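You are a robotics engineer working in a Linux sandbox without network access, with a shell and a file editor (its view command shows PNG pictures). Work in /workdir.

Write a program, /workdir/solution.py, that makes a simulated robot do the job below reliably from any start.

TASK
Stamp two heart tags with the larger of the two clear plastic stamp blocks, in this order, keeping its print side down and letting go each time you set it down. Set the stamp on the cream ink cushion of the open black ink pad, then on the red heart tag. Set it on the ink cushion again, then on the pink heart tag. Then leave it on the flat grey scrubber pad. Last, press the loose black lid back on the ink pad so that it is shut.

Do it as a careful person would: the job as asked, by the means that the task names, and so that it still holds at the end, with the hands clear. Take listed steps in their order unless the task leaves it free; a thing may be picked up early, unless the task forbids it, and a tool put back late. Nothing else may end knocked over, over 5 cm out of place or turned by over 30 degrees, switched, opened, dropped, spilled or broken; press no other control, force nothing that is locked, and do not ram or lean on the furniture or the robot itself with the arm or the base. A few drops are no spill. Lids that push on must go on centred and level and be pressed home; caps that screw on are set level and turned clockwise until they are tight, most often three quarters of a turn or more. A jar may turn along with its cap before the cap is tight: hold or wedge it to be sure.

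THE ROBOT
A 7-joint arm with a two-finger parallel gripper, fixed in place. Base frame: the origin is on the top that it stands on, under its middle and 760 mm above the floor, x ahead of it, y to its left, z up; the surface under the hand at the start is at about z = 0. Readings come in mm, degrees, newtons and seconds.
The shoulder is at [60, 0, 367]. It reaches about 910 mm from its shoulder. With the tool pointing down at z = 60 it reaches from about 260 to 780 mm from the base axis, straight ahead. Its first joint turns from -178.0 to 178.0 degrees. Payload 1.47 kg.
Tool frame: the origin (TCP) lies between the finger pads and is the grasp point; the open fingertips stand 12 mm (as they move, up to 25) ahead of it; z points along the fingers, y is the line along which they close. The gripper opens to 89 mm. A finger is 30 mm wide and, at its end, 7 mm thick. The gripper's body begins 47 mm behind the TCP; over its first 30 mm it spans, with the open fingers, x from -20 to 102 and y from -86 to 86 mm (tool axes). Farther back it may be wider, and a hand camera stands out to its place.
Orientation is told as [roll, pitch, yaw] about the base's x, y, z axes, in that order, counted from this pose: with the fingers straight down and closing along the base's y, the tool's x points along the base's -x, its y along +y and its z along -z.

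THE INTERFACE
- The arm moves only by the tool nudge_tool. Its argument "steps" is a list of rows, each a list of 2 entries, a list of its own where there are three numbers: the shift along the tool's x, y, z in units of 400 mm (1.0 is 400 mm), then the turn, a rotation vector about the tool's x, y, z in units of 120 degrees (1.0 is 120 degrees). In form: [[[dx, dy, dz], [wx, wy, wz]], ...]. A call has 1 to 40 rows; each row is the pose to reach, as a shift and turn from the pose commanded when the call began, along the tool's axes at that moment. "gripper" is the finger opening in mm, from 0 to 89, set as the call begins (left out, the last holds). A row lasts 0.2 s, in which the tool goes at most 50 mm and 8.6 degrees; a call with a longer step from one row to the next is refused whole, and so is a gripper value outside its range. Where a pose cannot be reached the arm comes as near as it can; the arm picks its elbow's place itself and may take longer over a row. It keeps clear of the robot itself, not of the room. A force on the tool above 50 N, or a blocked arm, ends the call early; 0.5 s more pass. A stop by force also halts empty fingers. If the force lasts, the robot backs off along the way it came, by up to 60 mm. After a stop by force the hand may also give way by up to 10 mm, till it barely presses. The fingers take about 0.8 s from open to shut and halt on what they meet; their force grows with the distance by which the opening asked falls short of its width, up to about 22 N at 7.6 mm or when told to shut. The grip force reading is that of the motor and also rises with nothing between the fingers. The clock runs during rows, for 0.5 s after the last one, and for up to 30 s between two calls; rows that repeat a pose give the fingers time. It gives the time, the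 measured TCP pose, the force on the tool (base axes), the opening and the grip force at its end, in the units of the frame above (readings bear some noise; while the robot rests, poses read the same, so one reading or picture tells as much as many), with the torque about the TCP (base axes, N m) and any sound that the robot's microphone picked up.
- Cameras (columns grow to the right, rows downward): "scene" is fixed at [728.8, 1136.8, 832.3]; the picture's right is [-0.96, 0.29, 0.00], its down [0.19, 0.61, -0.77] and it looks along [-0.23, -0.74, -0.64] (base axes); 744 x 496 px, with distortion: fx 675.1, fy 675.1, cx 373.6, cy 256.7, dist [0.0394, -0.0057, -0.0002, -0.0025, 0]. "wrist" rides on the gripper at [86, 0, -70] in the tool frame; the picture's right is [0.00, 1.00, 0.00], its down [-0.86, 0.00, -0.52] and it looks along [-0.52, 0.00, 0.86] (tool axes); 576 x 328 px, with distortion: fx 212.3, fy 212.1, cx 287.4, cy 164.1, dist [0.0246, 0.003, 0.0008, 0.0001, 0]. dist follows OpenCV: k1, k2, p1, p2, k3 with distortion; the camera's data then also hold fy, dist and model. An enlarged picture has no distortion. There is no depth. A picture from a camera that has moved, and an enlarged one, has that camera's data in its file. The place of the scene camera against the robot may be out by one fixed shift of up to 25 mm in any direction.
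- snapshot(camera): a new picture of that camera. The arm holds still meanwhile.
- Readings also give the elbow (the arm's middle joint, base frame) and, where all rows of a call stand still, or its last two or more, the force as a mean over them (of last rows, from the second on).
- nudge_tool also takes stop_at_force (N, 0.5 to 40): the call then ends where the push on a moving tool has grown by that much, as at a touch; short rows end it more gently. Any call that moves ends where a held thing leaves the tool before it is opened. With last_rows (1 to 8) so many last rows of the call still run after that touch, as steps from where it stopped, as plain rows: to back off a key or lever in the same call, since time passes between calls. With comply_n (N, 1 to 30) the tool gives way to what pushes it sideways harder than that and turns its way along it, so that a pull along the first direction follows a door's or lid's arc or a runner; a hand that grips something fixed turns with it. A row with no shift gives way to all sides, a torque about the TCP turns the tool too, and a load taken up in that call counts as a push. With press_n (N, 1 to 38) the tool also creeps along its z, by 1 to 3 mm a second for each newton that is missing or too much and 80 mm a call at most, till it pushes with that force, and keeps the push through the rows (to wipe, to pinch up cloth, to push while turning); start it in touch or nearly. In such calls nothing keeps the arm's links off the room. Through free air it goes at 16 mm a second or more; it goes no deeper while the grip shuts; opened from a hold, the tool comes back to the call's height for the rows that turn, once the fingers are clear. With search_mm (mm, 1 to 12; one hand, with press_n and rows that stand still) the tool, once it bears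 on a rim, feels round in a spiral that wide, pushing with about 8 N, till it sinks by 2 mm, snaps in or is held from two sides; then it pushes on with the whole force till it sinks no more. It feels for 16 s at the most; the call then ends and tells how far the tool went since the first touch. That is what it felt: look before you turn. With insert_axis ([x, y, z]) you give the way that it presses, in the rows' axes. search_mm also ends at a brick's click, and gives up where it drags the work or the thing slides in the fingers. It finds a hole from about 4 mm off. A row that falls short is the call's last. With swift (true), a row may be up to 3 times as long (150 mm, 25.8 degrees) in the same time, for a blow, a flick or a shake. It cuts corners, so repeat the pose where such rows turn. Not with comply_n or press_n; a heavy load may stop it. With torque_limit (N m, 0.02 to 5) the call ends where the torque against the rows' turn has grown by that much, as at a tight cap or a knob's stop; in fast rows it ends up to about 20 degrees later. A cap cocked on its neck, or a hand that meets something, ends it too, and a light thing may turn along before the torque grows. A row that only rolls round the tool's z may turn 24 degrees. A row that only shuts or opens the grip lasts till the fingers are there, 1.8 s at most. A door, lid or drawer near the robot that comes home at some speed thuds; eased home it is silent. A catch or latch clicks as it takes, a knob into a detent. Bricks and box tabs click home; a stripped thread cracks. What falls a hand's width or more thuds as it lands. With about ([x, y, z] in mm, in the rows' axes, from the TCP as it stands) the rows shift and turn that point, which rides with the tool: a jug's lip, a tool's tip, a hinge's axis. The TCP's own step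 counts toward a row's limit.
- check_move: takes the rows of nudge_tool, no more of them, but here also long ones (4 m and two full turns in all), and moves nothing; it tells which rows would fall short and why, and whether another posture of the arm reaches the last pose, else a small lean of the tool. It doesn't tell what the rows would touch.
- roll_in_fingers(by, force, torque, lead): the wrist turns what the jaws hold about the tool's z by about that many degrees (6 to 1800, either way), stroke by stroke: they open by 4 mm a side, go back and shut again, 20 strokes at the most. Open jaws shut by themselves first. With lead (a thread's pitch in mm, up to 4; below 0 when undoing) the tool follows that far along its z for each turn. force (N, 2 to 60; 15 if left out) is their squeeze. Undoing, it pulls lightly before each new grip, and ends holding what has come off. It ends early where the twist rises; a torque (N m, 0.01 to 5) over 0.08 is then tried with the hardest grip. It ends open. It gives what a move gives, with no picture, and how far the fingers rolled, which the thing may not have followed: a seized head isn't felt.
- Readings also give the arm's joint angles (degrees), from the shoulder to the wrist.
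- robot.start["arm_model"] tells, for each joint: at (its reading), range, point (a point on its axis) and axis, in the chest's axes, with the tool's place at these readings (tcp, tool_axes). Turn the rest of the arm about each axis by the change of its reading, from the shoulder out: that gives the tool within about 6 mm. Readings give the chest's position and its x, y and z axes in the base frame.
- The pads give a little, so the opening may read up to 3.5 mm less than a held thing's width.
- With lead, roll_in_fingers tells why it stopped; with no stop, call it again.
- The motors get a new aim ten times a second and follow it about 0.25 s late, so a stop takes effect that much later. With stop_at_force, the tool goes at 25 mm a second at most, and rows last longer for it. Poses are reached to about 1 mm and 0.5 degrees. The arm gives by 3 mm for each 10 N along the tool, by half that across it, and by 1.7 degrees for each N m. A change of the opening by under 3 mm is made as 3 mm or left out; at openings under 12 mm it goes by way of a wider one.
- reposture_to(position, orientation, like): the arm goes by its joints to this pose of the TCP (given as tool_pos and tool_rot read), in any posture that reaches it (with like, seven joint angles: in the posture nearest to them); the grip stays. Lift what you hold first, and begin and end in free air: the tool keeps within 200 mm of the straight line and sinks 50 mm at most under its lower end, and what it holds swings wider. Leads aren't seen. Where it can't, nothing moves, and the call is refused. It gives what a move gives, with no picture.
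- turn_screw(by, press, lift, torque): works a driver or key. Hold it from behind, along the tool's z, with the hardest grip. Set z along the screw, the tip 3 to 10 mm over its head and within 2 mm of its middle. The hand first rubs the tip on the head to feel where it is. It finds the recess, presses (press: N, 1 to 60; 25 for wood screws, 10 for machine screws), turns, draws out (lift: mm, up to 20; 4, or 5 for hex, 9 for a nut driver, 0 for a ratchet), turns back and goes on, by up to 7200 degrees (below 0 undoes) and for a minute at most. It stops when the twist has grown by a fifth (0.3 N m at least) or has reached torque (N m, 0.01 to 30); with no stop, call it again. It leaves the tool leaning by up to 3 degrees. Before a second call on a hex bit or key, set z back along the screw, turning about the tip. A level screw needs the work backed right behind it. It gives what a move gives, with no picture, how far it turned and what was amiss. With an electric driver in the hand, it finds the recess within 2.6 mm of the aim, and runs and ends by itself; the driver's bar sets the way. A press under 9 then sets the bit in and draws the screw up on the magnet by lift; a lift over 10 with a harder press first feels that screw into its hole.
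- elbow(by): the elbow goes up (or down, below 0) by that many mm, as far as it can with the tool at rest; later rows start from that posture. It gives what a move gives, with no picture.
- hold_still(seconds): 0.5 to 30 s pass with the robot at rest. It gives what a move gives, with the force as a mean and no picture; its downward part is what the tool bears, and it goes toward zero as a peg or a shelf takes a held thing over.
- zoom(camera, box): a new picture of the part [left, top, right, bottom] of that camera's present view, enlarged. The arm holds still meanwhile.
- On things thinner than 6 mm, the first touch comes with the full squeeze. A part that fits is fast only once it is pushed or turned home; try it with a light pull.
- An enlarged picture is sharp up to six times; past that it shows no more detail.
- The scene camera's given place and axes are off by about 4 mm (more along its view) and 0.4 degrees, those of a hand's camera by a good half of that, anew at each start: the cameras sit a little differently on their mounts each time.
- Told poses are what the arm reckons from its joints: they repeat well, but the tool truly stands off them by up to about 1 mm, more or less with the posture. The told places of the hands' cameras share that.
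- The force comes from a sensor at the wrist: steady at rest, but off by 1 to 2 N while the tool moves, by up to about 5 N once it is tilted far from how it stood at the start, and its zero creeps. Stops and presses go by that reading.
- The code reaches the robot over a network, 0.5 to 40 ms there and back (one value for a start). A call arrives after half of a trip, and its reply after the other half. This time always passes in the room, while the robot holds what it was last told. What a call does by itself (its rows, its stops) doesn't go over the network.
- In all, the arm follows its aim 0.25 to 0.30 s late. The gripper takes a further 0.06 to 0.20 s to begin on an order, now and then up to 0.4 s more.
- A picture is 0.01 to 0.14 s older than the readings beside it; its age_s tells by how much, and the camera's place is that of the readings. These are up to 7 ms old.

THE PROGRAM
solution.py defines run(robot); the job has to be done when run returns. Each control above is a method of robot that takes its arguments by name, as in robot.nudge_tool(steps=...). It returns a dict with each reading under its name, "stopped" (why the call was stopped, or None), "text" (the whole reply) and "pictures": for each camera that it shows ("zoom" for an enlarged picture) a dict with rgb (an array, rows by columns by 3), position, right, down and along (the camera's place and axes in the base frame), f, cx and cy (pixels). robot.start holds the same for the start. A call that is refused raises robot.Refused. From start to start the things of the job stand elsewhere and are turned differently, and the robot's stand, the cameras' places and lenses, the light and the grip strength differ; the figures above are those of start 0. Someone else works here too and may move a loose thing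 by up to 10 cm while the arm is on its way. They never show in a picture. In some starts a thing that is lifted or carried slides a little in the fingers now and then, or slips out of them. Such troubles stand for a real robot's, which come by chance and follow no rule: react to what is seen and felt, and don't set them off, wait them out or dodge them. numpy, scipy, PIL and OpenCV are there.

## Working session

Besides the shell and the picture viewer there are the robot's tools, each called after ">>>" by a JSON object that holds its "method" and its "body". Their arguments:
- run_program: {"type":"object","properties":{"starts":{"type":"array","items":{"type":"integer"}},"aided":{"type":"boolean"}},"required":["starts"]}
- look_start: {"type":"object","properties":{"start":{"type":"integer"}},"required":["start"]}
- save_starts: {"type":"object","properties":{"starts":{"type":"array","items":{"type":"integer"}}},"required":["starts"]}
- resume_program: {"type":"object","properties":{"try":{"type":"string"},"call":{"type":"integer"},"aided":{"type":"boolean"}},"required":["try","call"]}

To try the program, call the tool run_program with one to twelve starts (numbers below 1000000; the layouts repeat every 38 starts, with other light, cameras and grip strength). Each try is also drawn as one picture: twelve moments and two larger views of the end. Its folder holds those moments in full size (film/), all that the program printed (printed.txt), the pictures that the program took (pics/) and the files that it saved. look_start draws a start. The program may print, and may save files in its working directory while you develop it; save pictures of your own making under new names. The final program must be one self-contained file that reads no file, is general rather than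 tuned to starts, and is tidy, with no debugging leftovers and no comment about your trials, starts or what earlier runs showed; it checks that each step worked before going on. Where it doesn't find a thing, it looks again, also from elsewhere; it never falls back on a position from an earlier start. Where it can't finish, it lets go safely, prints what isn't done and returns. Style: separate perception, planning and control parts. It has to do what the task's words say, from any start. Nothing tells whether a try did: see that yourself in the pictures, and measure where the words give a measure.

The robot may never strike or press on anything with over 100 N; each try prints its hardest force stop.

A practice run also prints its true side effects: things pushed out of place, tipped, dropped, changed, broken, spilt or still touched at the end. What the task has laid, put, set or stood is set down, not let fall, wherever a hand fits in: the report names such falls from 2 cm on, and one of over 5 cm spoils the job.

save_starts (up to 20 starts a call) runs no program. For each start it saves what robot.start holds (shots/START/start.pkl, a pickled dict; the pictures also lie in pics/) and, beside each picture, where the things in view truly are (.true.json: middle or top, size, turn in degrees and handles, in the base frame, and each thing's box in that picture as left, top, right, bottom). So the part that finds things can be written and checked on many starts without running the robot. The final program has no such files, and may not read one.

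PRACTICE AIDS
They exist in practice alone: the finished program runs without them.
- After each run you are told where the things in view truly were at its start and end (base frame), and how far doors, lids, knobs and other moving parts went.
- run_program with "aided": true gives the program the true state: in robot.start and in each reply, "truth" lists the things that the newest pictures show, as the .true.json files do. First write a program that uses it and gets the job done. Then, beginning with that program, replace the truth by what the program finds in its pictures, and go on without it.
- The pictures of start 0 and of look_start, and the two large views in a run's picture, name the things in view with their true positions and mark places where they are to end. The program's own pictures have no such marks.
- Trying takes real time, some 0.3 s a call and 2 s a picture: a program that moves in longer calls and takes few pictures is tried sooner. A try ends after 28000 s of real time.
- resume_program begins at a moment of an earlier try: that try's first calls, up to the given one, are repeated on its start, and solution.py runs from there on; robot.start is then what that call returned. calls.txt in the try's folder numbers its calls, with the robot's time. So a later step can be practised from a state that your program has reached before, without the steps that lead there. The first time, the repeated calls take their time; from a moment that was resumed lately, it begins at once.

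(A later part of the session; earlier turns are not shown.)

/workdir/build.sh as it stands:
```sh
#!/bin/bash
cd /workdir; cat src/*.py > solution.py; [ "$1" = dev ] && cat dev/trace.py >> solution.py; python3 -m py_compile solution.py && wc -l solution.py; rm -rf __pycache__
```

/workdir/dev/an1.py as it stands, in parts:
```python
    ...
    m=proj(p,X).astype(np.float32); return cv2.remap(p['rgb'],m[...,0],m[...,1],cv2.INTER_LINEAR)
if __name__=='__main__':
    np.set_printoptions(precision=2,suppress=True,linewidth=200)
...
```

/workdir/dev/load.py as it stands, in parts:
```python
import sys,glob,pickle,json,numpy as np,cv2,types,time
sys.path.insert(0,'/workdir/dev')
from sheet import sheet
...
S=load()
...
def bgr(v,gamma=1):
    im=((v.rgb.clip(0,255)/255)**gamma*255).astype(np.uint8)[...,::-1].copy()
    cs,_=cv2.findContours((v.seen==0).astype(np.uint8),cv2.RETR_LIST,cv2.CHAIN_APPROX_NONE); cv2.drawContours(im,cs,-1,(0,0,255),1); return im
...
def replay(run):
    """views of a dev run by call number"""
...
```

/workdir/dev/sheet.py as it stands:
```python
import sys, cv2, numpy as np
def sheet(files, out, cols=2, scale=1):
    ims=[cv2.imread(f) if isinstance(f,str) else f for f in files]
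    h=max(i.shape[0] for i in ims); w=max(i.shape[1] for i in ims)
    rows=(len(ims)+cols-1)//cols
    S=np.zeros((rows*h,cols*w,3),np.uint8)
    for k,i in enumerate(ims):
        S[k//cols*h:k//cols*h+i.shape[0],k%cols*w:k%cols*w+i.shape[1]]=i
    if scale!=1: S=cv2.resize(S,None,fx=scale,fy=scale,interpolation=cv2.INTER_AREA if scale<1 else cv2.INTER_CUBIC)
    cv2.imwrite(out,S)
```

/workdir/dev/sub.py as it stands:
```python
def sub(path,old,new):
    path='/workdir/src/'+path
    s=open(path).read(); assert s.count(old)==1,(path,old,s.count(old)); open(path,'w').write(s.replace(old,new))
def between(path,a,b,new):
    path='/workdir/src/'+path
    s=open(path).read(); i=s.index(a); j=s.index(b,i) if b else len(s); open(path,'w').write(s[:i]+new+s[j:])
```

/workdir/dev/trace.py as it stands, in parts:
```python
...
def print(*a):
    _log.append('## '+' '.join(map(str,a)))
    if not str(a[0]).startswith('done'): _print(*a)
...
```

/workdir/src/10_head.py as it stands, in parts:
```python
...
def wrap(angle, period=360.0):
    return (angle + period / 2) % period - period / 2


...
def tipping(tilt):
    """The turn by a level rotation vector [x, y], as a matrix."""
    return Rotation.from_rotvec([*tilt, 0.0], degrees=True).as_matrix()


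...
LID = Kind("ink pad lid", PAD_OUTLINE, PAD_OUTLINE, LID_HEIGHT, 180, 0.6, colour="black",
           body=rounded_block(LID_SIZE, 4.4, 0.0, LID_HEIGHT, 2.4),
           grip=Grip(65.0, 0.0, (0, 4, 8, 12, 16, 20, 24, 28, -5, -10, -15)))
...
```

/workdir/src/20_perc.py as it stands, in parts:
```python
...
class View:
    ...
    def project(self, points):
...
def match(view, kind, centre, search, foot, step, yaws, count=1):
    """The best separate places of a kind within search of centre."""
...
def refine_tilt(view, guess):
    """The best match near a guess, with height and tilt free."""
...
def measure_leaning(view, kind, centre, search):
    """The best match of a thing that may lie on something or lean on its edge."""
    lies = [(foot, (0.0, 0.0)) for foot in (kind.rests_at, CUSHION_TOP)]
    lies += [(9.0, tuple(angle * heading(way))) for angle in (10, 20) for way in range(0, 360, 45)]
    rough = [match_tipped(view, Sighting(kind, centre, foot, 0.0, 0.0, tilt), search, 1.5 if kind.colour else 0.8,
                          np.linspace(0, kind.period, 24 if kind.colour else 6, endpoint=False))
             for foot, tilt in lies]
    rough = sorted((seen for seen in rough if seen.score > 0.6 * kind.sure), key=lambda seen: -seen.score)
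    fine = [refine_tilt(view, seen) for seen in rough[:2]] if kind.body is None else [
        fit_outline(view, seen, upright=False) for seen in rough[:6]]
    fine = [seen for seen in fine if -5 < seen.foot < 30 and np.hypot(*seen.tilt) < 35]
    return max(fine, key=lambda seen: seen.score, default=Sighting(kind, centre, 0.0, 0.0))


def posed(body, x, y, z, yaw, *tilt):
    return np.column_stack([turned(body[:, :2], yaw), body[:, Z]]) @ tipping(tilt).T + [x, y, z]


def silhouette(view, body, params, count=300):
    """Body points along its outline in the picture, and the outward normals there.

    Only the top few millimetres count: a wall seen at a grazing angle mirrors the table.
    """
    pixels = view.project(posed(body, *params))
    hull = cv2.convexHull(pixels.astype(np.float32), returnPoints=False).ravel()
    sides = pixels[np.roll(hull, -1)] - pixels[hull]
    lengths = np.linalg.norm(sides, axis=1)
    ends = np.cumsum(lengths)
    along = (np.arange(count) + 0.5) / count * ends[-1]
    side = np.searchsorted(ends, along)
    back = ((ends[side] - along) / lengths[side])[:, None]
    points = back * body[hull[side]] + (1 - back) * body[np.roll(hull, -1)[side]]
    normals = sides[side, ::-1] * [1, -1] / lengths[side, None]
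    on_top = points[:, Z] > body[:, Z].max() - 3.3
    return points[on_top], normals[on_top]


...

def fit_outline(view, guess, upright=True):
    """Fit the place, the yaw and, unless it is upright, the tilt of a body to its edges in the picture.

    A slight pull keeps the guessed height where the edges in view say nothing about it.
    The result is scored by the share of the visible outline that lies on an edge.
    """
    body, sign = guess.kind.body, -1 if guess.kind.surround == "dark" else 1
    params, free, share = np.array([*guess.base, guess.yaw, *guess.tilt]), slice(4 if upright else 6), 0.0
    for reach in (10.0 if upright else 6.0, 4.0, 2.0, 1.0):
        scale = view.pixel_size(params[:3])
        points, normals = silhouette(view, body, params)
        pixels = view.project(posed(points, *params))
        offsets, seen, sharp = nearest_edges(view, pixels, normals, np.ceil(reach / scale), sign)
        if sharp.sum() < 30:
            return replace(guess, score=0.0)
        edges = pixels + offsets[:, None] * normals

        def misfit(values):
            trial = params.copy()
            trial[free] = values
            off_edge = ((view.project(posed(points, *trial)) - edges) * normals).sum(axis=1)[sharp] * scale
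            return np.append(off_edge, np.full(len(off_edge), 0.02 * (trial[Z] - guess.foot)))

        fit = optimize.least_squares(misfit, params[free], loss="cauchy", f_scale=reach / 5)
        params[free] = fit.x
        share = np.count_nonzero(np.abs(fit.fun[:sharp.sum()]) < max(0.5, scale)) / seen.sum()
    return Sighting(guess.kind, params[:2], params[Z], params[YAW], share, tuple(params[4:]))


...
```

```bash
cd /workdir; cat > /tmp/a.py <<'EOF'
import sys; sys.path.insert(0,'/workdir/dev')
from load import *
view=replay('019_start212')
ims=[]
for n,c in ((135,(445.3,450)),(137,(454,453.5)),(146,(455.9,452.5)),(148,(457.4,473.4))):
    v=view(n); f=S.measure_leaning(v,S.LID,np.array(c),45.)
    im=bgr(v,0.6)
    P=v.project(S.posed(S.LID.body,*f.base,f.yaw,*f.tilt))
    cv2.polylines(im,[cv2.convexHull(np.round(P).astype(np.int32))],True,(0,255,0),1)
    print(n,f.xy,f.foot,f.yaw,f.tilt,f.score)
    ims.append(im)
print(ims[0].shape)
cv2.imwrite('/tmp/o.png',np.vstack([np.hstack(ims[:2]),np.hstack(ims[2:])]))
EOF
python3 /tmp/a.py
```

```text
135 [453.91 453.5 ] 17.87341862543678 5.987692416628143 (np.float64(11.525427862796175), np.float64(9.276550494884601)) 0.7873303167420814
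137 [455.93 452.47] 14.923893193279254 5.849799882627882 (np.float64(11.637373113406095), np.float64(15.010518178161833)) 0.7586206896551724
146 [457.43 473.44] 6.551236440975137 15.063721546515032 (np.float64(9.63726109951602), np.float64(1.4230421431146396)) 0.9785714285714285
148 [457.8  473.66] 6.7154895776863714 15.559280666917648 (np.float64(8.971431982515481), np.float64(1.8193652375321734)) 0.9910313901345291
(326, 576, 3)
```

View /tmp/o.png

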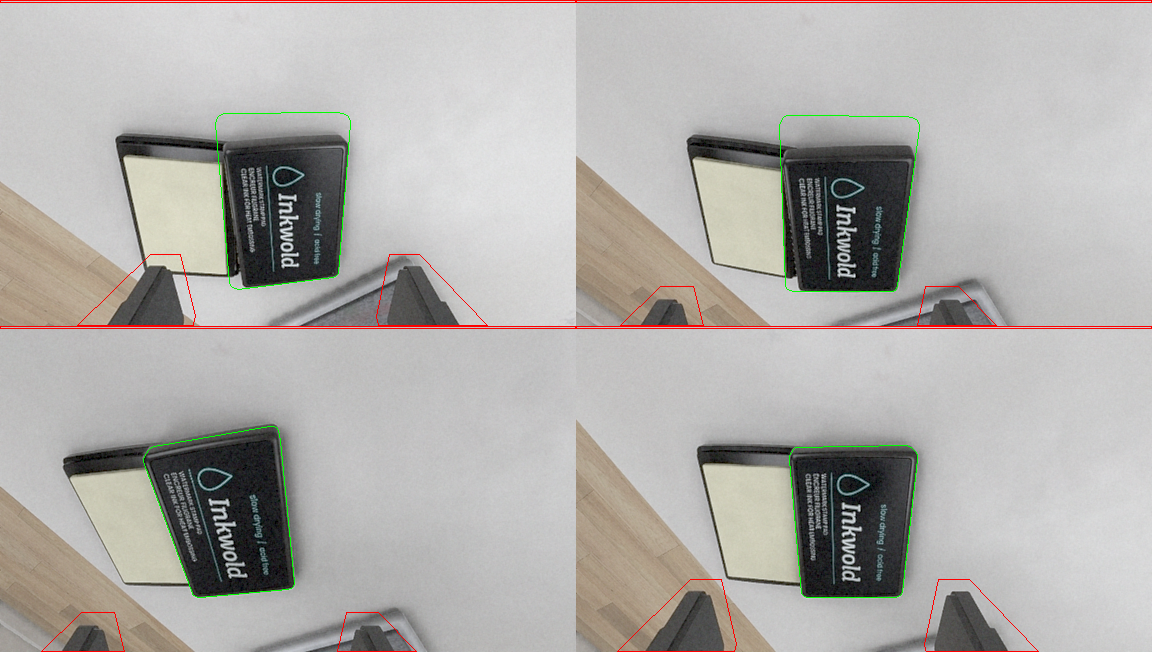

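```bash
cd /workdir; ls runs | cut -d_ -f1 | uniq -c | tr '\n' ' '; grep -c "measure_leaning lid" runs/*/trace.txt | grep -v ':0' | tr '\n' ' '; cat dev/trace.py; cat dev/exp_drop.py; cat dev/sheet.py; sed -n 132,160p src/20_perc.py
```

```text
      1 003       1 004       1 005       1 006      12 007       1 008      12 009       8 010       3 011       3 012       6 013       5 014      12 015      12 019 

# ---- development trace (not part of the final program) ----
_log=[]
def _fmt(x):
    if isinstance(x,Sighting): return '%s[%.1f %.1f f%.1f y%.1f%s s%.2f]'%(x.kind.name,*x.xy,x.foot,x.yaw,' t%.1f,%.1f'%tuple(x.tilt) if any(x.tilt) else '',x.score)
    if isinstance(x,Kind): return x.name
    if isinstance(x,Hold): return 'hold[%s tw%.1f l%.1f]'%(np.round(x.offset,1),x.twist,x.lean)
    if isinstance(x,np.ndarray): return str(np.round(x,1).tolist()) if x.size<8 else 'arr'
    if isinstance(x,(tuple,list)): return '('+','.join(map(_fmt,x))+')' if len(x)<8 else 'list'
    if isinstance(x,float): return '%.2f'%x
    if isinstance(x,(View,Terrain,Job,Eyes,Arm)): return ''
    return str(x)[:40]
def _tr(f,name):
    def g(*a,**k):
        r=f(*a,**k); _log.append('    %s %s -> %s'%(name,' '.join(map(_fmt,a)),_fmt(r))); return r
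    return g
for _n in ('measure','measure_leaning','fit_outline','camera_shift','plan_grasp'): globals()[_n]=_tr(globals()[_n],_n)
Eyes.held=_tr(Eyes.held,'held')
class _Robot:
    def __init__(s,r): s.r=r; s.start=r.start; s.Refused=r.Refused; s.n=0; s.truth=None
    def __getattr__(s,n):
        def g(**k):
            r=getattr(s.r,n)(**k); s.n+=1
            s.truth=r.get('truth') or getattr(s,'truth',None)
            if n in('zoom','snapshot'): _log.append('%d %s'%(s.n,n))
            else: _log.append('%d %s t%.1f rows%d %s -> %s %s F%s g%.1f/%.0f J%s %s %s %s'%(s.n,n[:5],r['time_s'],len(k.get('steps',[])),{a:b for a,b in k.items() if a in('gripper','stop_at_force')},r['tool_pos'],r['tool_rot'],r['wrist_force'],r['grip_width'],r['grasp_force'],[int(j) for j in r['joint angles']],r['stopped'] or '',r.get('heard',''),'SHORT '+r['text'][:300] if 'short' in r['text'] else ''))
            return r
        return g
_run=run; _print=print
def print(*a):
    _log.append('## '+' '.join(map(str,a)))
    if not str(a[0]).startswith('done'): _print(*a)
def run(robot):
    try: globals().get('_exp',_run)(_Robot(robot))
    finally: open('trace.txt','w').write('\n'.join(_log)+'\n')

def _truth(robot,name):
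    for t in robot.truth or []:
        if t['name']==name: return {k:t[k] for k in t if k in('centre','yaw','tilt','tilted')}
def _exp(robot):
    job=Job(robot); job.prepare()
    rng=np.random.default_rng(int(abs(robot.start['tool_pos'][0]*10)))
    _lo=Job.locate
    def locate(self,kind):
        r=_lo(self,kind); _log.append('## seen %s truth %s'%(_fmt(r),_truth(robot,kind.name))); return r
    Job.locate=locate
    def drop(kind,target,local):
        job.attempt(lambda: job.pick_up(kind,target))
        t=job.known[target]; xy=t.xy+turned(local,t.yaw)
        yaw=plan_placing(job.hold,t,job.terrain(kind,target),swivel(job.arm.pose))[1]
        job.carry(within_reach(job.hold.pose_for(xy,30,yaw+(rng.uniform(-15,15) if kind is LID else 0))))
        job.arm.set_fingers(89); job.let_go()
        job.known[kind]=replace(job.known[kind],xy=xy+rng.normal(0,10,2))
        _log.append('## DROP %s on %s at %s'%(kind.name,target.name,local))
    try:
        if DROPS=='stamp':
            for target,half in ((CUSHION,(47,32.5)),(SCRUBBER,(70,50))):
                for d in (-4,4,13,22):
                    s=1 if rng.random()<.5 else 0
                    inward=np.sign(-turned(heading(azimuth(job.known[target].xy)),-job.known[target].yaw)[s]) if target is CUSHION else rng.choice([-1,1])
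                    local=np.array([rng.uniform(-20,20)]*2); local[s]=inward*(half[s]+d)
                    drop(STAMP,target,np.round(local))
            job.attempt(lambda: job.set_stamp_on(SCRUBBER))
        else:
            inward=np.sign(-turned(heading(azimuth(job.known[CUSHION].xy)),-job.known[CUSHION].yaw))
            for local in ((50,0),(75,8),(20,4),(10,40),(0,55),(4,3)):
                drop(LID,CUSHION,inward*local)
            job.attempt(job.shut_pad)
    finally: job.let_go()
import sys, cv2, numpy as np
def sheet(files, out, cols=2, scale=1):
    ims=[cv2.imread(f) if isinstance(f,str) else f for f in files]
    h=max(i.shape[0] for i in ims); w=max(i.shape[1] for i in ims)
    rows=(len(ims)+cols-1)//cols
    S=np.zeros((rows*h,cols*w,3),np.uint8)
    for k,i in enumerate(ims):
        S[k//cols*h:k//cols*h+i.shape[0],k%cols*w:k%cols*w+i.shape[1]]=i
    if scale!=1: S=cv2.resize(S,None,fx=scale,fy=scale,interpolation=cv2.INTER_AREA if scale<1 else cv2.INTER_CUBIC)
    cv2.imwrite(out,S)
    tells how clear the edge is, whatever its contrast or polarity."""
    flat, seen = view.flatten(view.rgb, grid, z)
    flat = cv2.GaussianBlur(np.log(flat + 20), (0, 0), 0.55)
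    flat = np.dstack([flat.mean(axis=2), 1.5 * (flat[..., 0] - flat[..., 2])])
    slope = cv2.Sobel(flat, cv2.CV_32F, 1, 0) + 1j * cv2.Sobel(flat, cv2.CV_32F, 0, 1)
    energy = ndimage.gaussian_filter((np.abs(slope) ** 2).sum(axis=2), 0.75)
    field = ndimage.gaussian_filter((slope ** 2).sum(axis=2), 0.75)
    noise = np.percentile(energy[seen > 0], 20) if seen.any() else 1.0
    return field / (energy + 2 * noise + 1e-6) * ndimage.minimum_filter(seen, 5)


def rim_scores(view, kind, grid, step, foot, yaws):
    """For each yaw, how well the picture's edges run along the stamp's two lobed rims."""
    reach = int(kind.extent / step) + 2
    scores = np.zeros((len(yaws),) + grid.shape[:2], np.float32)
    for z, size in STAMP_RIMS:
        field = edge_directions(view, grid, step, foot + z)
        points, normals = scallop(size)
        for score, yaw in zip(scores, yaws):
            columns, rows = np.round(turned(points, yaw) / step + reach).astype(int).T
            template = np.zeros((2 * reach + 1, 2 * reach + 1), np.complex64)
            template[rows, columns] = np.exp(-2j * (normals + np.radians(yaw))) / len(points)
            score += correlate(field, template).real / len(STAMP_RIMS)
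    return scores


def match(view, kind, centre, search, foot, step, yaws, count=1):
    """The best separate places of a kind within search of centre."""
    grid = ground_grid(centre, search + kind.extent + 8, step)
```

```bash
cd /workdir; ls runs/011_* runs/012_* runs/014_* -d; grep -h -c "measure_leaning ink pad lid" runs/01*/trace.txt | tr '\n' ' '; grep -n "measure_leaning ink pad lid\|## seen ink" runs/012_*/trace.txt | cut -c1-230 | head -20
```

```text
runs/011_start2
runs/011_start4
runs/011_start7
runs/012_start17
runs/012_start2
runs/012_start7
runs/014_start21
runs/014_start24
runs/014_start26
runs/014_start5
runs/014_start8
0 0 0 0 0 0 0 0 0 0 0 0 0 0 0 0 0 0 0 0 0 0 0 0 0 0 0 0 0 0 0 0 0 0 0 0 0 0 0 0 0 0 0 0 0 0 0 0 0 runs/012_start17/trace.txt:125:## seen ink pad lid[290.8 176.1 f0.5 y45.0 t0.1,0.1 s1.00] truth {'centre': [290.0, 177.0, 6.0], 'yaw': -135.0, 'tilt': 0}
runs/012_start17/trace.txt:148:## seen ink pad lid[608.6 441.3 f10.2 y48.5 t2.6,-9.5 s1.00] truth {'centre': [608.0, 442.0, 15.0], 'yaw': -131.0, 'tilt': 10}
runs/012_start17/trace.txt:159:## seen ink pad lid[608.9 441.3 f10.4 y48.4 t2.6,-9.5 s0.98] truth {'centre': [608.0, 442.0, 15.0], 'yaw': -131.0, 'tilt': 10}
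runs/012_start17/trace.txt:179:## seen ink pad lid[594.7 417.7 f8.3 y45.1 t6.7,-6.5 s0.99] truth {'centre': [594.0, 418.0, 13.0], 'yaw': -135.0, 'tilt': 9}
runs/012_start17/trace.txt:190:## seen ink pad lid[594.8 417.8 f8.0 y45.2 t6.6,-6.5 s0.97] truth {'centre': [594.0, 418.0, 13.0], 'yaw': -135.0, 'tilt': 9}
runs/012_start17/trace.txt:211:## seen ink pad lid[626.6 464.7 f12.1 y48.9 t-0.7,-12.3 s1.00] truth {'centre': [625.0, 465.0, 17.0], 'yaw': -131.0, 'tilt': 12}
runs/012_start17/trace.txt:222:## seen ink pad lid[626.8 464.4 f12.3 y48.9 t-0.7,-12.3 s0.98] truth {'centre': [625.0, 465.0, 17.0], 'yaw': -131.0, 'tilt': 12}
runs/012_start17/trace.txt:243:## seen ink pad lid[608.0 492.1 f8.8 y54.7 t-6.1,-10.5 s1.00] truth {'centre': [607.0, 494.0, 13.0], 'yaw': -125.0, 'tilt': 13}
runs/012_start17/trace.txt:254:## seen ink pad lid[608.0 492.7 f8.2 y55.2 t-7.5,-10.6 s0.98] truth {'centre': [607.0, 494.0, 13.0], 'yaw': -125.0, 'tilt': 13}
runs/012_start17/trace.txt:274:## seen ink pad lid[604.3 507.4 f7.4 y48.2 t-9.7,-9.3 s1.00] truth {'centre': [603.0, 509.0, 13.0], 'yaw': -132.0, 'tilt': 13}
runs/012_start17/trace.txt:285:## seen ink pad lid[604.1 507.7 f8.2 y48.0 t-8.3,-9.6 s0.85] truth {'centre': [603.0, 509.0, 13.0], 'yaw': -132.0, 'tilt': 13}
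runs/012_start17/trace.txt:306:## seen ink pad lid[634.0 473.0 f11.1 y55.8 t-3.3,-12.4 s0.99] truth {'centre': [632.0, 474.0, 16.0], 'yaw': -124.0, 'tilt': 13}
runs/012_start17/trace.txt:317:## seen ink pad lid[633.6 473.5 f11.3 y55.8 t-3.2,-12.3 s0.99] truth {'centre': [632.0, 474.0, 16.0], 'yaw': -124.0, 'tilt': 13}
runs/012_start17/trace.txt:338:## seen ink pad lid[647.5 469.7 f6.9 y55.0 s0.80] truth {'centre': [647.0, 471.0, 12.0], 'yaw': -125.0, 'tilt': 0}
runs/012_start2/trace.txt:74:## seen ink pad lid[289.6 176.3 f0.8 y45.1 s0.80] truth {'centre': [290.0, 177.0, 6.0], 'yaw': -135.0, 'tilt': 0}
runs/012_start2/trace.txt:99:## seen ink pad lid[439.1 460.8 f16.8 y72.8 t16.2,-9.4 s0.75] truth {'centre': [436.0, 463.0, 15.0], 'yaw': -103.0, 'tilt': 10}
runs/012_start2/trace.txt:110:## seen ink pad lid[437.0 462.8 f10.0 y76.8 t5.5,-8.4 s0.98] truth {'centre': [436.0, 463.0, 15.0], 'yaw': -103.0, 'tilt': 10}
runs/012_start2/trace.txt:121:## seen ink pad lid[437.2 462.8 f10.4 y76.8 t5.7,-8.4 s1.00] truth {'centre': [436.0, 463.0, 15.0], 'yaw': -103.0, 'tilt': 10}
runs/012_start2/trace.txt:141:## seen ink pad lid[422.6 449.3 f12.5 y55.0 t1.4,-2.9 s0.93] truth {'centre': [422.0, 450.0, 18.0], 'yaw': -125.0, 'tilt': 3}
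runs/012_start2/trace.txt:152:## seen ink pad lid[421.6 448.8 f13.3 y55.1 t5.4,3.1 s0.95] truth {'centre': [422.0, 450.0, 18.0], 'yaw': -125.0, 'tilt': 3}
```

```bash
cd /workdir; cp -r src /tmp/src_v4; cat > dev/ev_lean.py <<'EOF'
import sys; sys.path.insert(0,'/workdir/dev')
from load import *
from multiprocessing import Pool
cases=[]
for f in sorted(glob.glob('/workdir/runs/012_*/trace.txt')+glob.glob('/workdir/runs/019_start212/trace.txt')+glob.glob('/workdir/runs/02*/trace.txt')):
    run=f.split('/')[-2]; L=open(f).read().split('\n'); n=None
    for i,l in enumerate(L):
        if re.match(r'\d+ zoom$',l): n=int(l.split()[0])
        m=re.search(r'measure_leaning +ink pad lid \[(.*?)\]',l)
        if m:
            t=next((eval(x.split('truth')[1]) for x in L[i:i+60] if x.startswith('## seen ink')),None)
            cases.append((run,n,np.array(eval(m[1])),t))
def one(c):
    run,n,xy,t=c; v=replay(run)(n); t0=time.time()
    f=S.measure_leaning(v,S.LID,xy,45.)
    centre=f.base+S.tipping(f.tilt)[:,2]*5.5
    im=bgr(v,0.6); P=v.project(S.posed(S.LID.body,*f.base,f.yaw,*f.tilt))
    cv2.polylines(im,[cv2.convexHull(np.round(P).astype(np.int32))],True,(0,255,0),1)
    cv2.putText(im,'%s %d %.2f'%(run,n,f.score),(5,25),0,.7,(0,0,255),2)
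    if t: e=centre-t['centre']; s='err %s yaw %.0f tilt %.0f/%d'%(np.round(e,0),S.wrap(f.yaw-t['yaw'],180),np.hypot(*f.tilt),t['tilt']); bad=np.linalg.norm(e)>4 or abs(np.hypot(*f.tilt)-t['tilt'])>4
    else: s='%s yaw %.0f tilt %s'%(np.round(centre,0),f.yaw,np.round(f.tilt,0)); bad=True
    return '%s %d s%.2f %s t%.1f'%(run,n,f.score,s,time.time()-t0),bad,im,f.score
if __name__=='__main__':
    cv2.setNumThreads(1)
    R=Pool(4).map(one,cases)
    print(len(R),'cases; good scores',np.round(sorted(r[3] for r in R if not r[1])[:8],2))
    for r in R:
        if r[1]: print(r[0])
    sheet([r[2] for r in R if r[1]],'/tmp/o.png',cols=3,scale=.7)
EOF
nproc; OMP_NUM_THREADS=1 python3 dev/ev_lean.py
```

```text
2
55 cases; good scores [0.79 0.83 0.85 0.88 0.92 0.93 0.93 0.95]
012_start2 104 s0.70 err [1. 1. 5.] yaw -1 tilt 9/9 t2.5
012_start2 108 s0.77 err [ 9. 14. 11.] yaw 3 tilt 20/9 t2.6
012_start2 110 s0.77 err [ 8. 13.  8.] yaw 2 tilt 18/9 t2.2
012_start2 121 s0.90 err [3. 3. 4.] yaw 1 tilt 11/9 t2.5
012_start7 97 s0.86 err [13. -2. 19.] yaw 0 tilt 5/5 t2.6
012_start7 99 s0.87 err [14. -2. 21.] yaw 0 tilt 6/5 t2.6
012_start7 108 s0.87 err [14. -2. 22.] yaw 0 tilt 6/5 t2.7
012_start7 117 s0.87 err [14. -1. 22.] yaw 0 tilt 6/5 t2.7
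012_start7 126 s0.87 err [14. -1. 22.] yaw 0 tilt 6/5 t2.6
012_start7 136 s0.87 err [14. -1. 22.] yaw 0 tilt 6/5 t2.4
012_start7 153 s0.87 err [14. -2. 22.] yaw 0 tilt 6/5 t1.9
012_start7 164 s0.87 err [14. -2. 22.] yaw 0 tilt 6/5 t1.2
012_start7 173 s0.87 err [14. -2. 22.] yaw 0 tilt 6/5 t1.3
019_start212 135 s0.79 [455. 452.  23.] yaw 6 tilt [12.  9.] t1.4
019_start212 137 s0.76 [457. 451.  20.] yaw 6 tilt [12. 15.] t2.0
019_start212 146 s0.98 [458. 473.  12.] yaw 15 tilt [10.  1.] t1.3
019_start212 148 s0.99 [458. 473.  12.] yaw 16 tilt [9. 2.] t1.2
```

```bash
cd /workdir; python3 - <<'EOF'
import sys; sys.path.insert(0,'dev')
from sub import *
f='src/20_perc.py'
sub(f,'def silhouette(view, body, params, count=300):','def silhouette(view, body, params, walls, count=300):')
sub(f,'''    on_top = points[:, Z] > body[:, Z].max() - 3.3
    return points[on_top], normals[on_top]''','''    used = walls | (points[:, Z] > body[:, Z].max() - 3.3)
    return points[used], normals[used]''')
sub(f,'def fit_outline(view, guess, upright=True):','def fit_outline(view, guess, upright=True, walls=False):')
sub(f,'silhouette(view, body, params)\n','silhouette(view, body, params, walls)\n')
sub(f,'fit_outline(view, seen, upright=False) for','fit_outline(view, seen, upright=False, walls=True) for')
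EOF
sed -i 's/Pool(4)/Pool(2)/' dev/ev_lean.py; OMP_NUM_THREADS=1 python3 dev/ev_lean.py
```

```text
55 cases; good scores [0.79 0.83 0.85 0.88 0.92 0.93 0.93 0.95]
012_start2 104 s0.70 err [1. 1. 5.] yaw -1 tilt 9/9 t1.2
012_start2 108 s0.77 err [ 9. 14. 11.] yaw 3 tilt 20/9 t1.2
012_start2 110 s0.77 err [ 8. 13.  8.] yaw 2 tilt 18/9 t1.2
012_start2 121 s0.90 err [3. 3. 4.] yaw 1 tilt 11/9 t1.1
012_start7 97 s0.86 err [13. -2. 19.] yaw 0 tilt 5/5 t1.2
012_start7 99 s0.87 err [14. -2. 21.] yaw 0 tilt 6/5 t1.2
012_start7 108 s0.87 err [14. -2. 22.] yaw 0 tilt 6/5 t1.2
012_start7 117 s0.87 err [14. -1. 22.] yaw 0 tilt 6/5 t1.2
012_start7 126 s0.87 err [14. -1. 22.] yaw 0 tilt 6/5 t1.3
012_start7 136 s0.87 err [14. -1. 22.] yaw 0 tilt 6/5 t1.2
012_start7 153 s0.87 err [14. -2. 22.] yaw 0 tilt 6/5 t1.2
012_start7 164 s0.87 err [14. -2. 22.] yaw 0 tilt 6/5 t1.2
012_start7 173 s0.87 err [14. -2. 22.] yaw 0 tilt 6/5 t1.2
019_start212 135 s0.79 [455. 452.  23.] yaw 6 tilt [12.  9.] t1.3
019_start212 137 s0.76 [457. 451.  20.] yaw 6 tilt [12. 15.] t1.2
019_start212 146 s0.98 [458. 473.  12.] yaw 15 tilt [10.  1.] t1.4
019_start212 148 s0.99 [458. 473.  12.] yaw 16 tilt [9. 2.] t1.3Traceback (most recent call last):
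  File "<stdin>", line 4, in <module>
  File "/workdir/dev/sub.py", line 3, in sub
    s=open(path).read(); assert s.count(old)==1,(path,old,s.count(old)); open(path,'w').write(s.replace(old,new))
      ~~~~^^^^^^
FileNotFoundError: [Errno 2] No such file or directory: '/workdir/src/src/20_perc.py'
```

View /tmp/o.png

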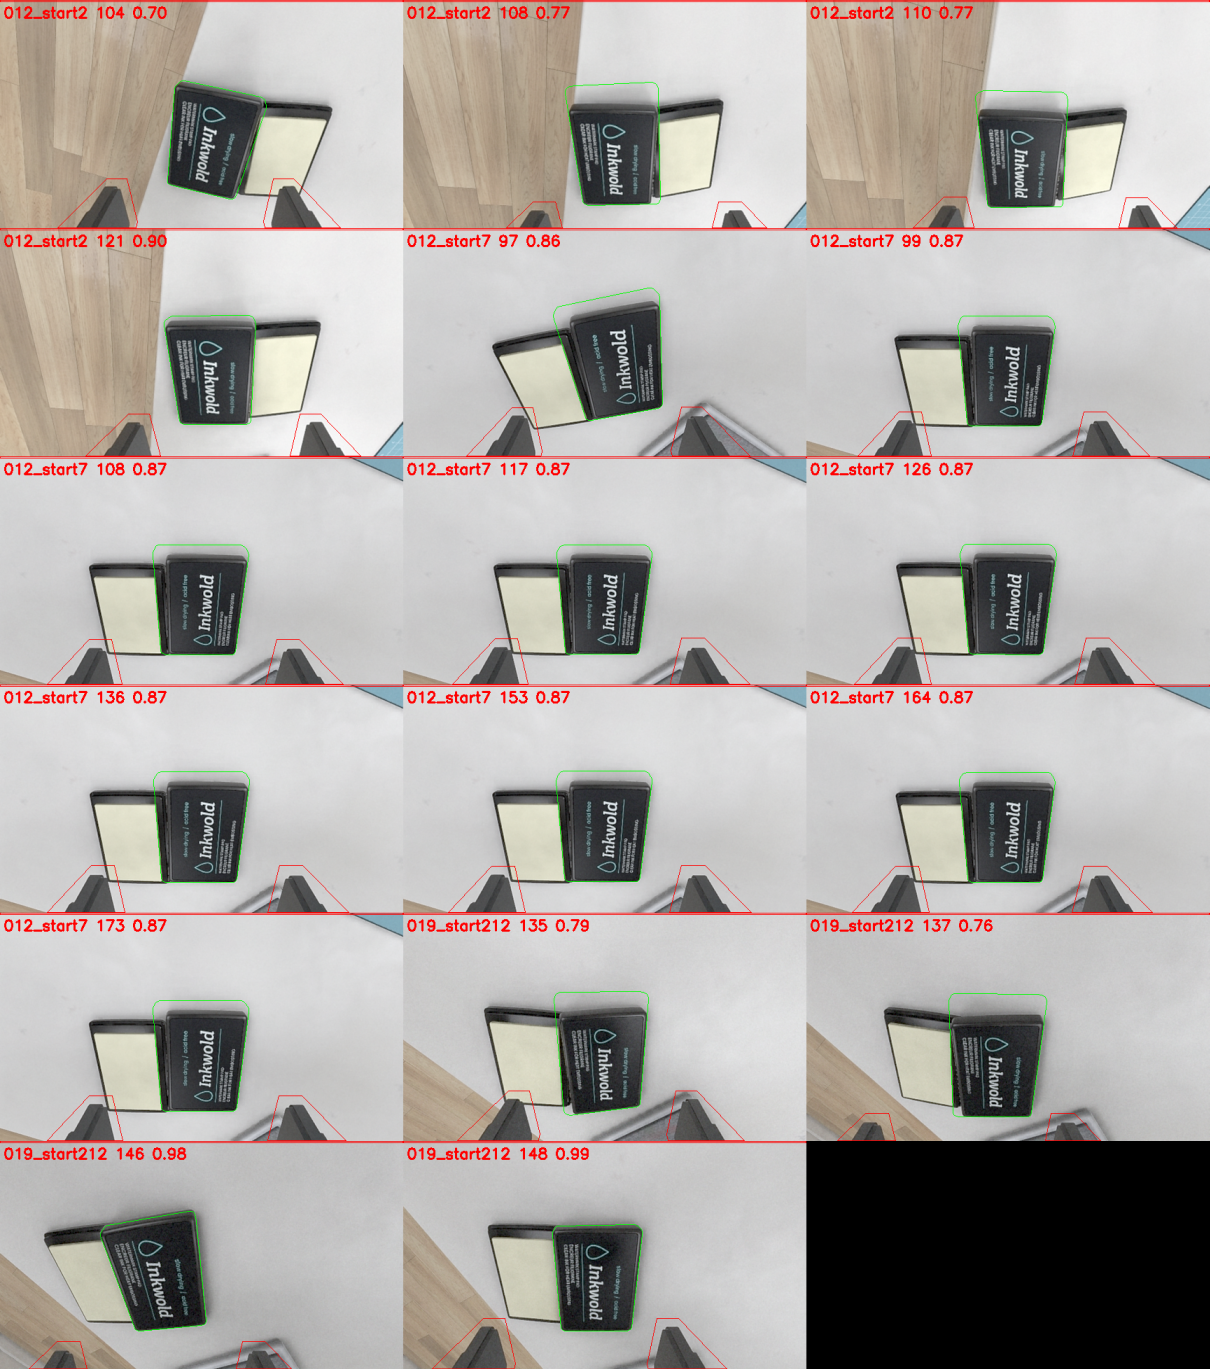

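```bash
cd /workdir; python3 - <<'EOF'
import sys; sys.path.insert(0,'dev')
from sub import *
f='20_perc.py'
sub(f,'def silhouette(view, body, params, count=300):','def silhouette(view, body, params, walls, count=300):')
sub(f,'''    on_top = points[:, Z] > body[:, Z].max() - 3.3
    return points[on_top], normals[on_top]''','''    used = walls | (points[:, Z] > body[:, Z].max() - 3.3)
    return points[used], normals[used]''')
sub(f,'def fit_outline(view, guess, upright=True):','def fit_outline(view, guess, upright=True, walls=False):')
sub(f,'silhouette(view, body, params)\n','silhouette(view, body, params, walls)\n')
sub(f,'fit_outline(view, seen, upright=False) for','fit_outline(view, seen, upright=False, walls=True) for')
EOF
OMP_NUM_THREADS=1 python3 dev/ev_lean.py
```

```text
55 cases; good scores [0.75 0.79 0.85 0.86 0.87 0.87 0.89 0.89]
012_start17 119 s0.67 err [5. 5. 4.] yaw 2 tilt 17/13 t1.2
012_start17 121 s0.69 err [4. 5. 5.] yaw 1 tilt 17/13 t1.3
012_start2 104 s0.75 err [1. 1. 4.] yaw -1 tilt 9/9 t1.3
012_start2 106 s0.72 err [ 1. -0.  5.] yaw -1 tilt 8/9 t1.3
012_start2 108 s0.77 err [1. 1. 5.] yaw -1 tilt 9/9 t1.3
012_start2 110 s0.76 err [1. 2. 5.] yaw -0 tilt 9/9 t1.3
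012_start2 121 s0.83 err [1. 1. 4.] yaw 0 tilt 9/9 t1.2
012_start7 97 s0.69 err [ 7.  2. 15.] yaw -1 tilt 10/5 t1.3
012_start7 99 s0.71 err [ 8.  2. 18.] yaw -1 tilt 11/5 t1.3
012_start7 108 s0.71 err [ 8.  2. 18.] yaw -1 tilt 11/5 t1.3
012_start7 117 s0.68 err [ 8.  2. 18.] yaw -1 tilt 11/5 t1.3
012_start7 126 s0.70 err [ 8.  2. 18.] yaw -1 tilt 11/5 t1.3
012_start7 153 s0.70 err [ 8.  2. 18.] yaw -1 tilt 11/5 t1.3
012_start7 164 s0.70 err [ 8.  2. 18.] yaw -1 tilt 11/5 t1.3
012_start7 173 s0.71 err [ 8.  2. 18.] yaw -1 tilt 11/5 t1.3
019_start212 135 s0.73 [442. 450.  16.] yaw 9 tilt [ 8. -2.] t1.3
019_start212 137 s0.74 [443. 449.  16.] yaw 9 tilt [ 9. -1.] t1.4
019_start212 146 s0.93 [458. 473.  12.] yaw 16 tilt [8. 3.] t1.2
019_start212 148 s0.97 [458. 473.  12.] yaw 16 tilt [9. 2.] t1.1
```

View /tmp/o.png

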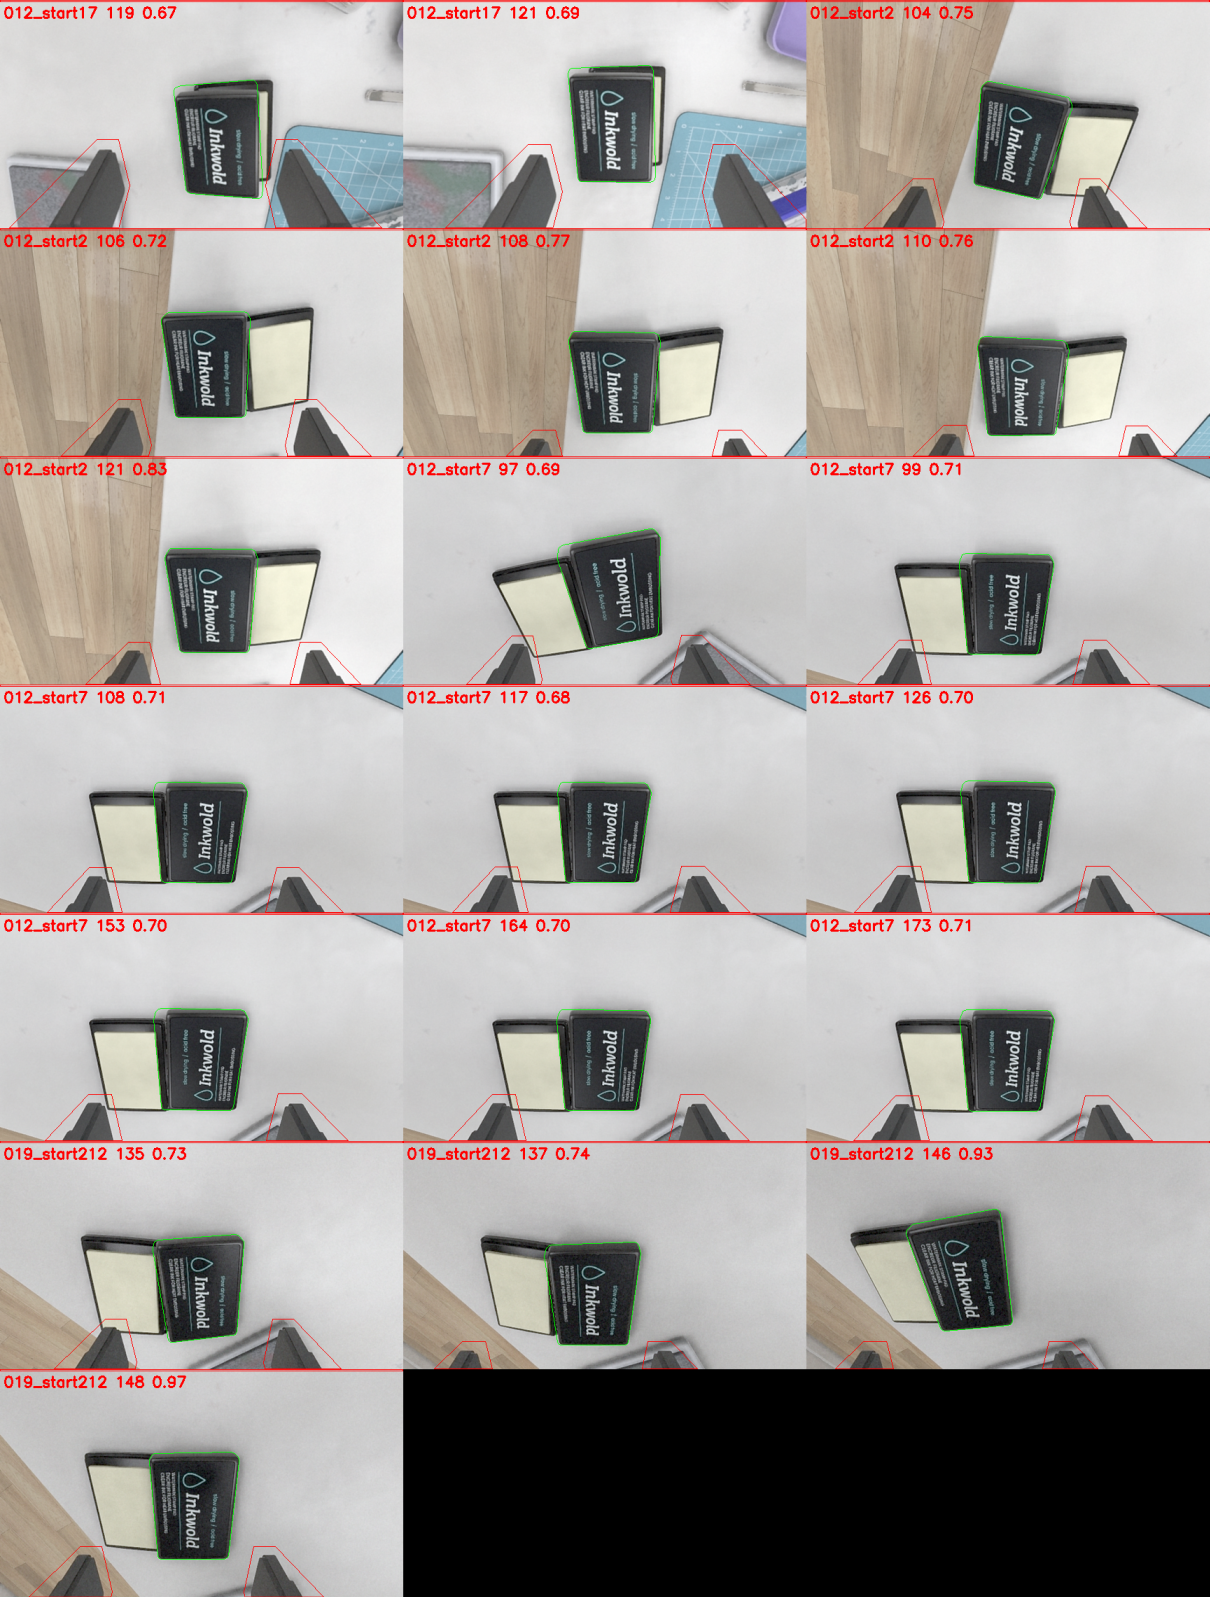

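```bash
cd /workdir; python3 - <<'EOF'
import sys; sys.path.insert(0,'dev')
from sub import *
f='20_perc.py'
sub(f,'''    fine = [refine_tilt(view, seen) for seen in rough[:2]] if kind.body is None else [
        fit_outline(view, seen, upright=False, walls=True) for seen in rough[:6]]
''','''    if kind.body is None:
        fine = [refine_tilt(view, seen) for seen in rough[:2]]
    else:
        fine = [fit_outline(view, seen, upright=False) for seen in rough[:6]]
        if all(seen.score < 0.9 for seen in fine):
            fine = [fit_outline(view, seen, upright=False, walls=True) for seen in rough[:6]]
''')
sub(f,'''    Only the top few millimetres count: a wall seen at a grazing angle mirrors the table.
''','''    Without walls only the top few millimetres count: a wall seen at a grazing angle mirrors the table.
''')
EOF
OMP_NUM_THREADS=1 python3 dev/ev_lean.py
```

```text
55 cases; good scores [0.75 0.79 0.86 0.87 0.92 0.93 0.93 0.95]
012_start2 104 s0.75 err [1. 1. 4.] yaw -1 tilt 9/9 t2.7
012_start2 106 s0.72 err [ 1. -0.  5.] yaw -1 tilt 8/9 t1.9
012_start2 108 s0.77 err [1. 1. 5.] yaw -1 tilt 9/9 t1.7
012_start2 110 s0.76 err [1. 2. 5.] yaw -0 tilt 9/9 t1.9
012_start2 121 s0.83 err [1. 1. 4.] yaw 0 tilt 9/9 t2.0
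012_start7 97 s0.69 err [ 7.  2. 15.] yaw -1 tilt 10/5 t1.8
012_start7 99 s0.71 err [ 8.  2. 18.] yaw -1 tilt 11/5 t1.9
012_start7 108 s0.71 err [ 8.  2. 18.] yaw -1 tilt 11/5 t1.8
012_start7 117 s0.68 err [ 8.  2. 18.] yaw -1 tilt 11/5 t1.8
012_start7 126 s0.70 err [ 8.  2. 18.] yaw -1 tilt 11/5 t1.9
012_start7 153 s0.70 err [ 8.  2. 18.] yaw -1 tilt 11/5 t1.9
012_start7 164 s0.70 err [ 8.  2. 18.] yaw -1 tilt 11/5 t1.8
012_start7 173 s0.71 err [ 8.  2. 18.] yaw -1 tilt 11/5 t1.7
019_start212 135 s0.73 [442. 450.  16.] yaw 9 tilt [ 8. -2.] t2.0
019_start212 137 s0.74 [443. 449.  16.] yaw 9 tilt [ 9. -1.] t3.4
019_start212 146 s0.98 [458. 473.  12.] yaw 15 tilt [10.  1.] t2.8
019_start212 148 s0.99 [458. 473.  12.] yaw 16 tilt [9. 2.] t2.4
```

```bash
cd /workdir; ./build.sh dev
```

```text
1330 solution.py
```

>>> {"method": "run_program", "body": {"starts": [212]}}

```text
start 212: the program ran to its end; ended at 183 s after 145 calls; force stops 0; side effects: none; picture: runs/020_start212/film.png
truly, at the start (base frame, mm): large clear stamp middle [521.0, 168.0, 10.0], turned 167.0 degrees; watermark ink pad middle [432.0, 506.0, 7.0], turned 6.0 degrees; heart tag middle [678.0, 38.0, 3.0], turned -114.0 degrees; heart tag middle [538.0, 254.0, 3.0], turned -135.0 degrees; stamp scrubber middle [332.0, 380.0, 7.0], turned -47.0 degrees; cross-lock tweezers middle [471.0, -104.0, 10.0], turned -51.0 degrees; tweezer arm middle [454.0, -96.0, 8.0], turned to -0.0 degrees (shut 0.0, open 4.0); gift tag middle [559.0, -233.0, 3.0], turned -129.0 degrees; wire stand middle [557.0, -46.0, 13.0], turned to -0.0 degrees (shut 0.0, open 62.0); heat tool middle [504.0, -8.0, 32.0], turned -35.0 degrees; gift tag middle [608.0, -205.0, 3.0], turned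 -143.0 degrees; heat tool switch middle [496.0, 32.0, 32.0], turned to -0.0 degrees (shut 0.0, open -22.0); heat tool cord middle [364.0, -227.0, 8.0]; joy stamp middle [693.0, -269.0, 12.0], turned -130.0 degrees; washi tape roll middle [640.0, -336.0, 8.0], turned -88.0 degrees; heart tag middle [729.0, -93.0, 3.0], turned -126.0 degrees
truly, at the end (base frame, mm): large clear stamp middle [334.0, 383.0, 21.0], turned -157.0 degrees; watermark ink pad middle [432.0, 506.0, 7.0], turned 5.0 degrees; heart tag middle [678.0, 38.0, 3.0], turned -114.0 degrees; heart tag middle [537.0, 254.0, 3.0], turned -135.0 degrees; stamp scrubber middle [332.0, 380.0, 7.0], turned -47.0 degrees; ink pad lid middle [432.0, 506.0, 12.0], turned -175.0 degrees; anti-static powder brush middle [750.0, 562.0, 15.0], turned -135.0 degrees; left powder box latch middle [735.0, 326.0, 51.0], turned to -0.0 degrees (shut 0.0, open 100.0); powder box lid middle [706.0, 238.0, 55.0], turned -108.0 degrees; embossing powder box middle [706.0, 238.0, 29.0], turned -108.0 degrees; right powder box latch middle [676.0, 150.0, 51.0], turned to -0.0 degrees (shut 0.0, open 100.0)
truly, parts that move: tweezer arm turns from 0 (shut) to 4 (open) degrees: -0 at the start, -0 to -0 on the way, -0 at the end; wire stand turns from 0 (shut) to 62 (open) degrees: -0 at the start, -0 to -0 on the way, -0 at the end; heat tool switch turns from 0 (shut) to -22 (open) degrees: -0 at the start, -0 to -0 on the way, -0 at the end; right powder box latch turns from 0 (shut) to 100 (open) degrees: -0 at the start, -0 to -0 on the way, -0 at the end; left powder box latch turns from 0 (shut) to 100 (open) degrees: -0 at the start, -0 to -0 on the way, -0 at the end
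```

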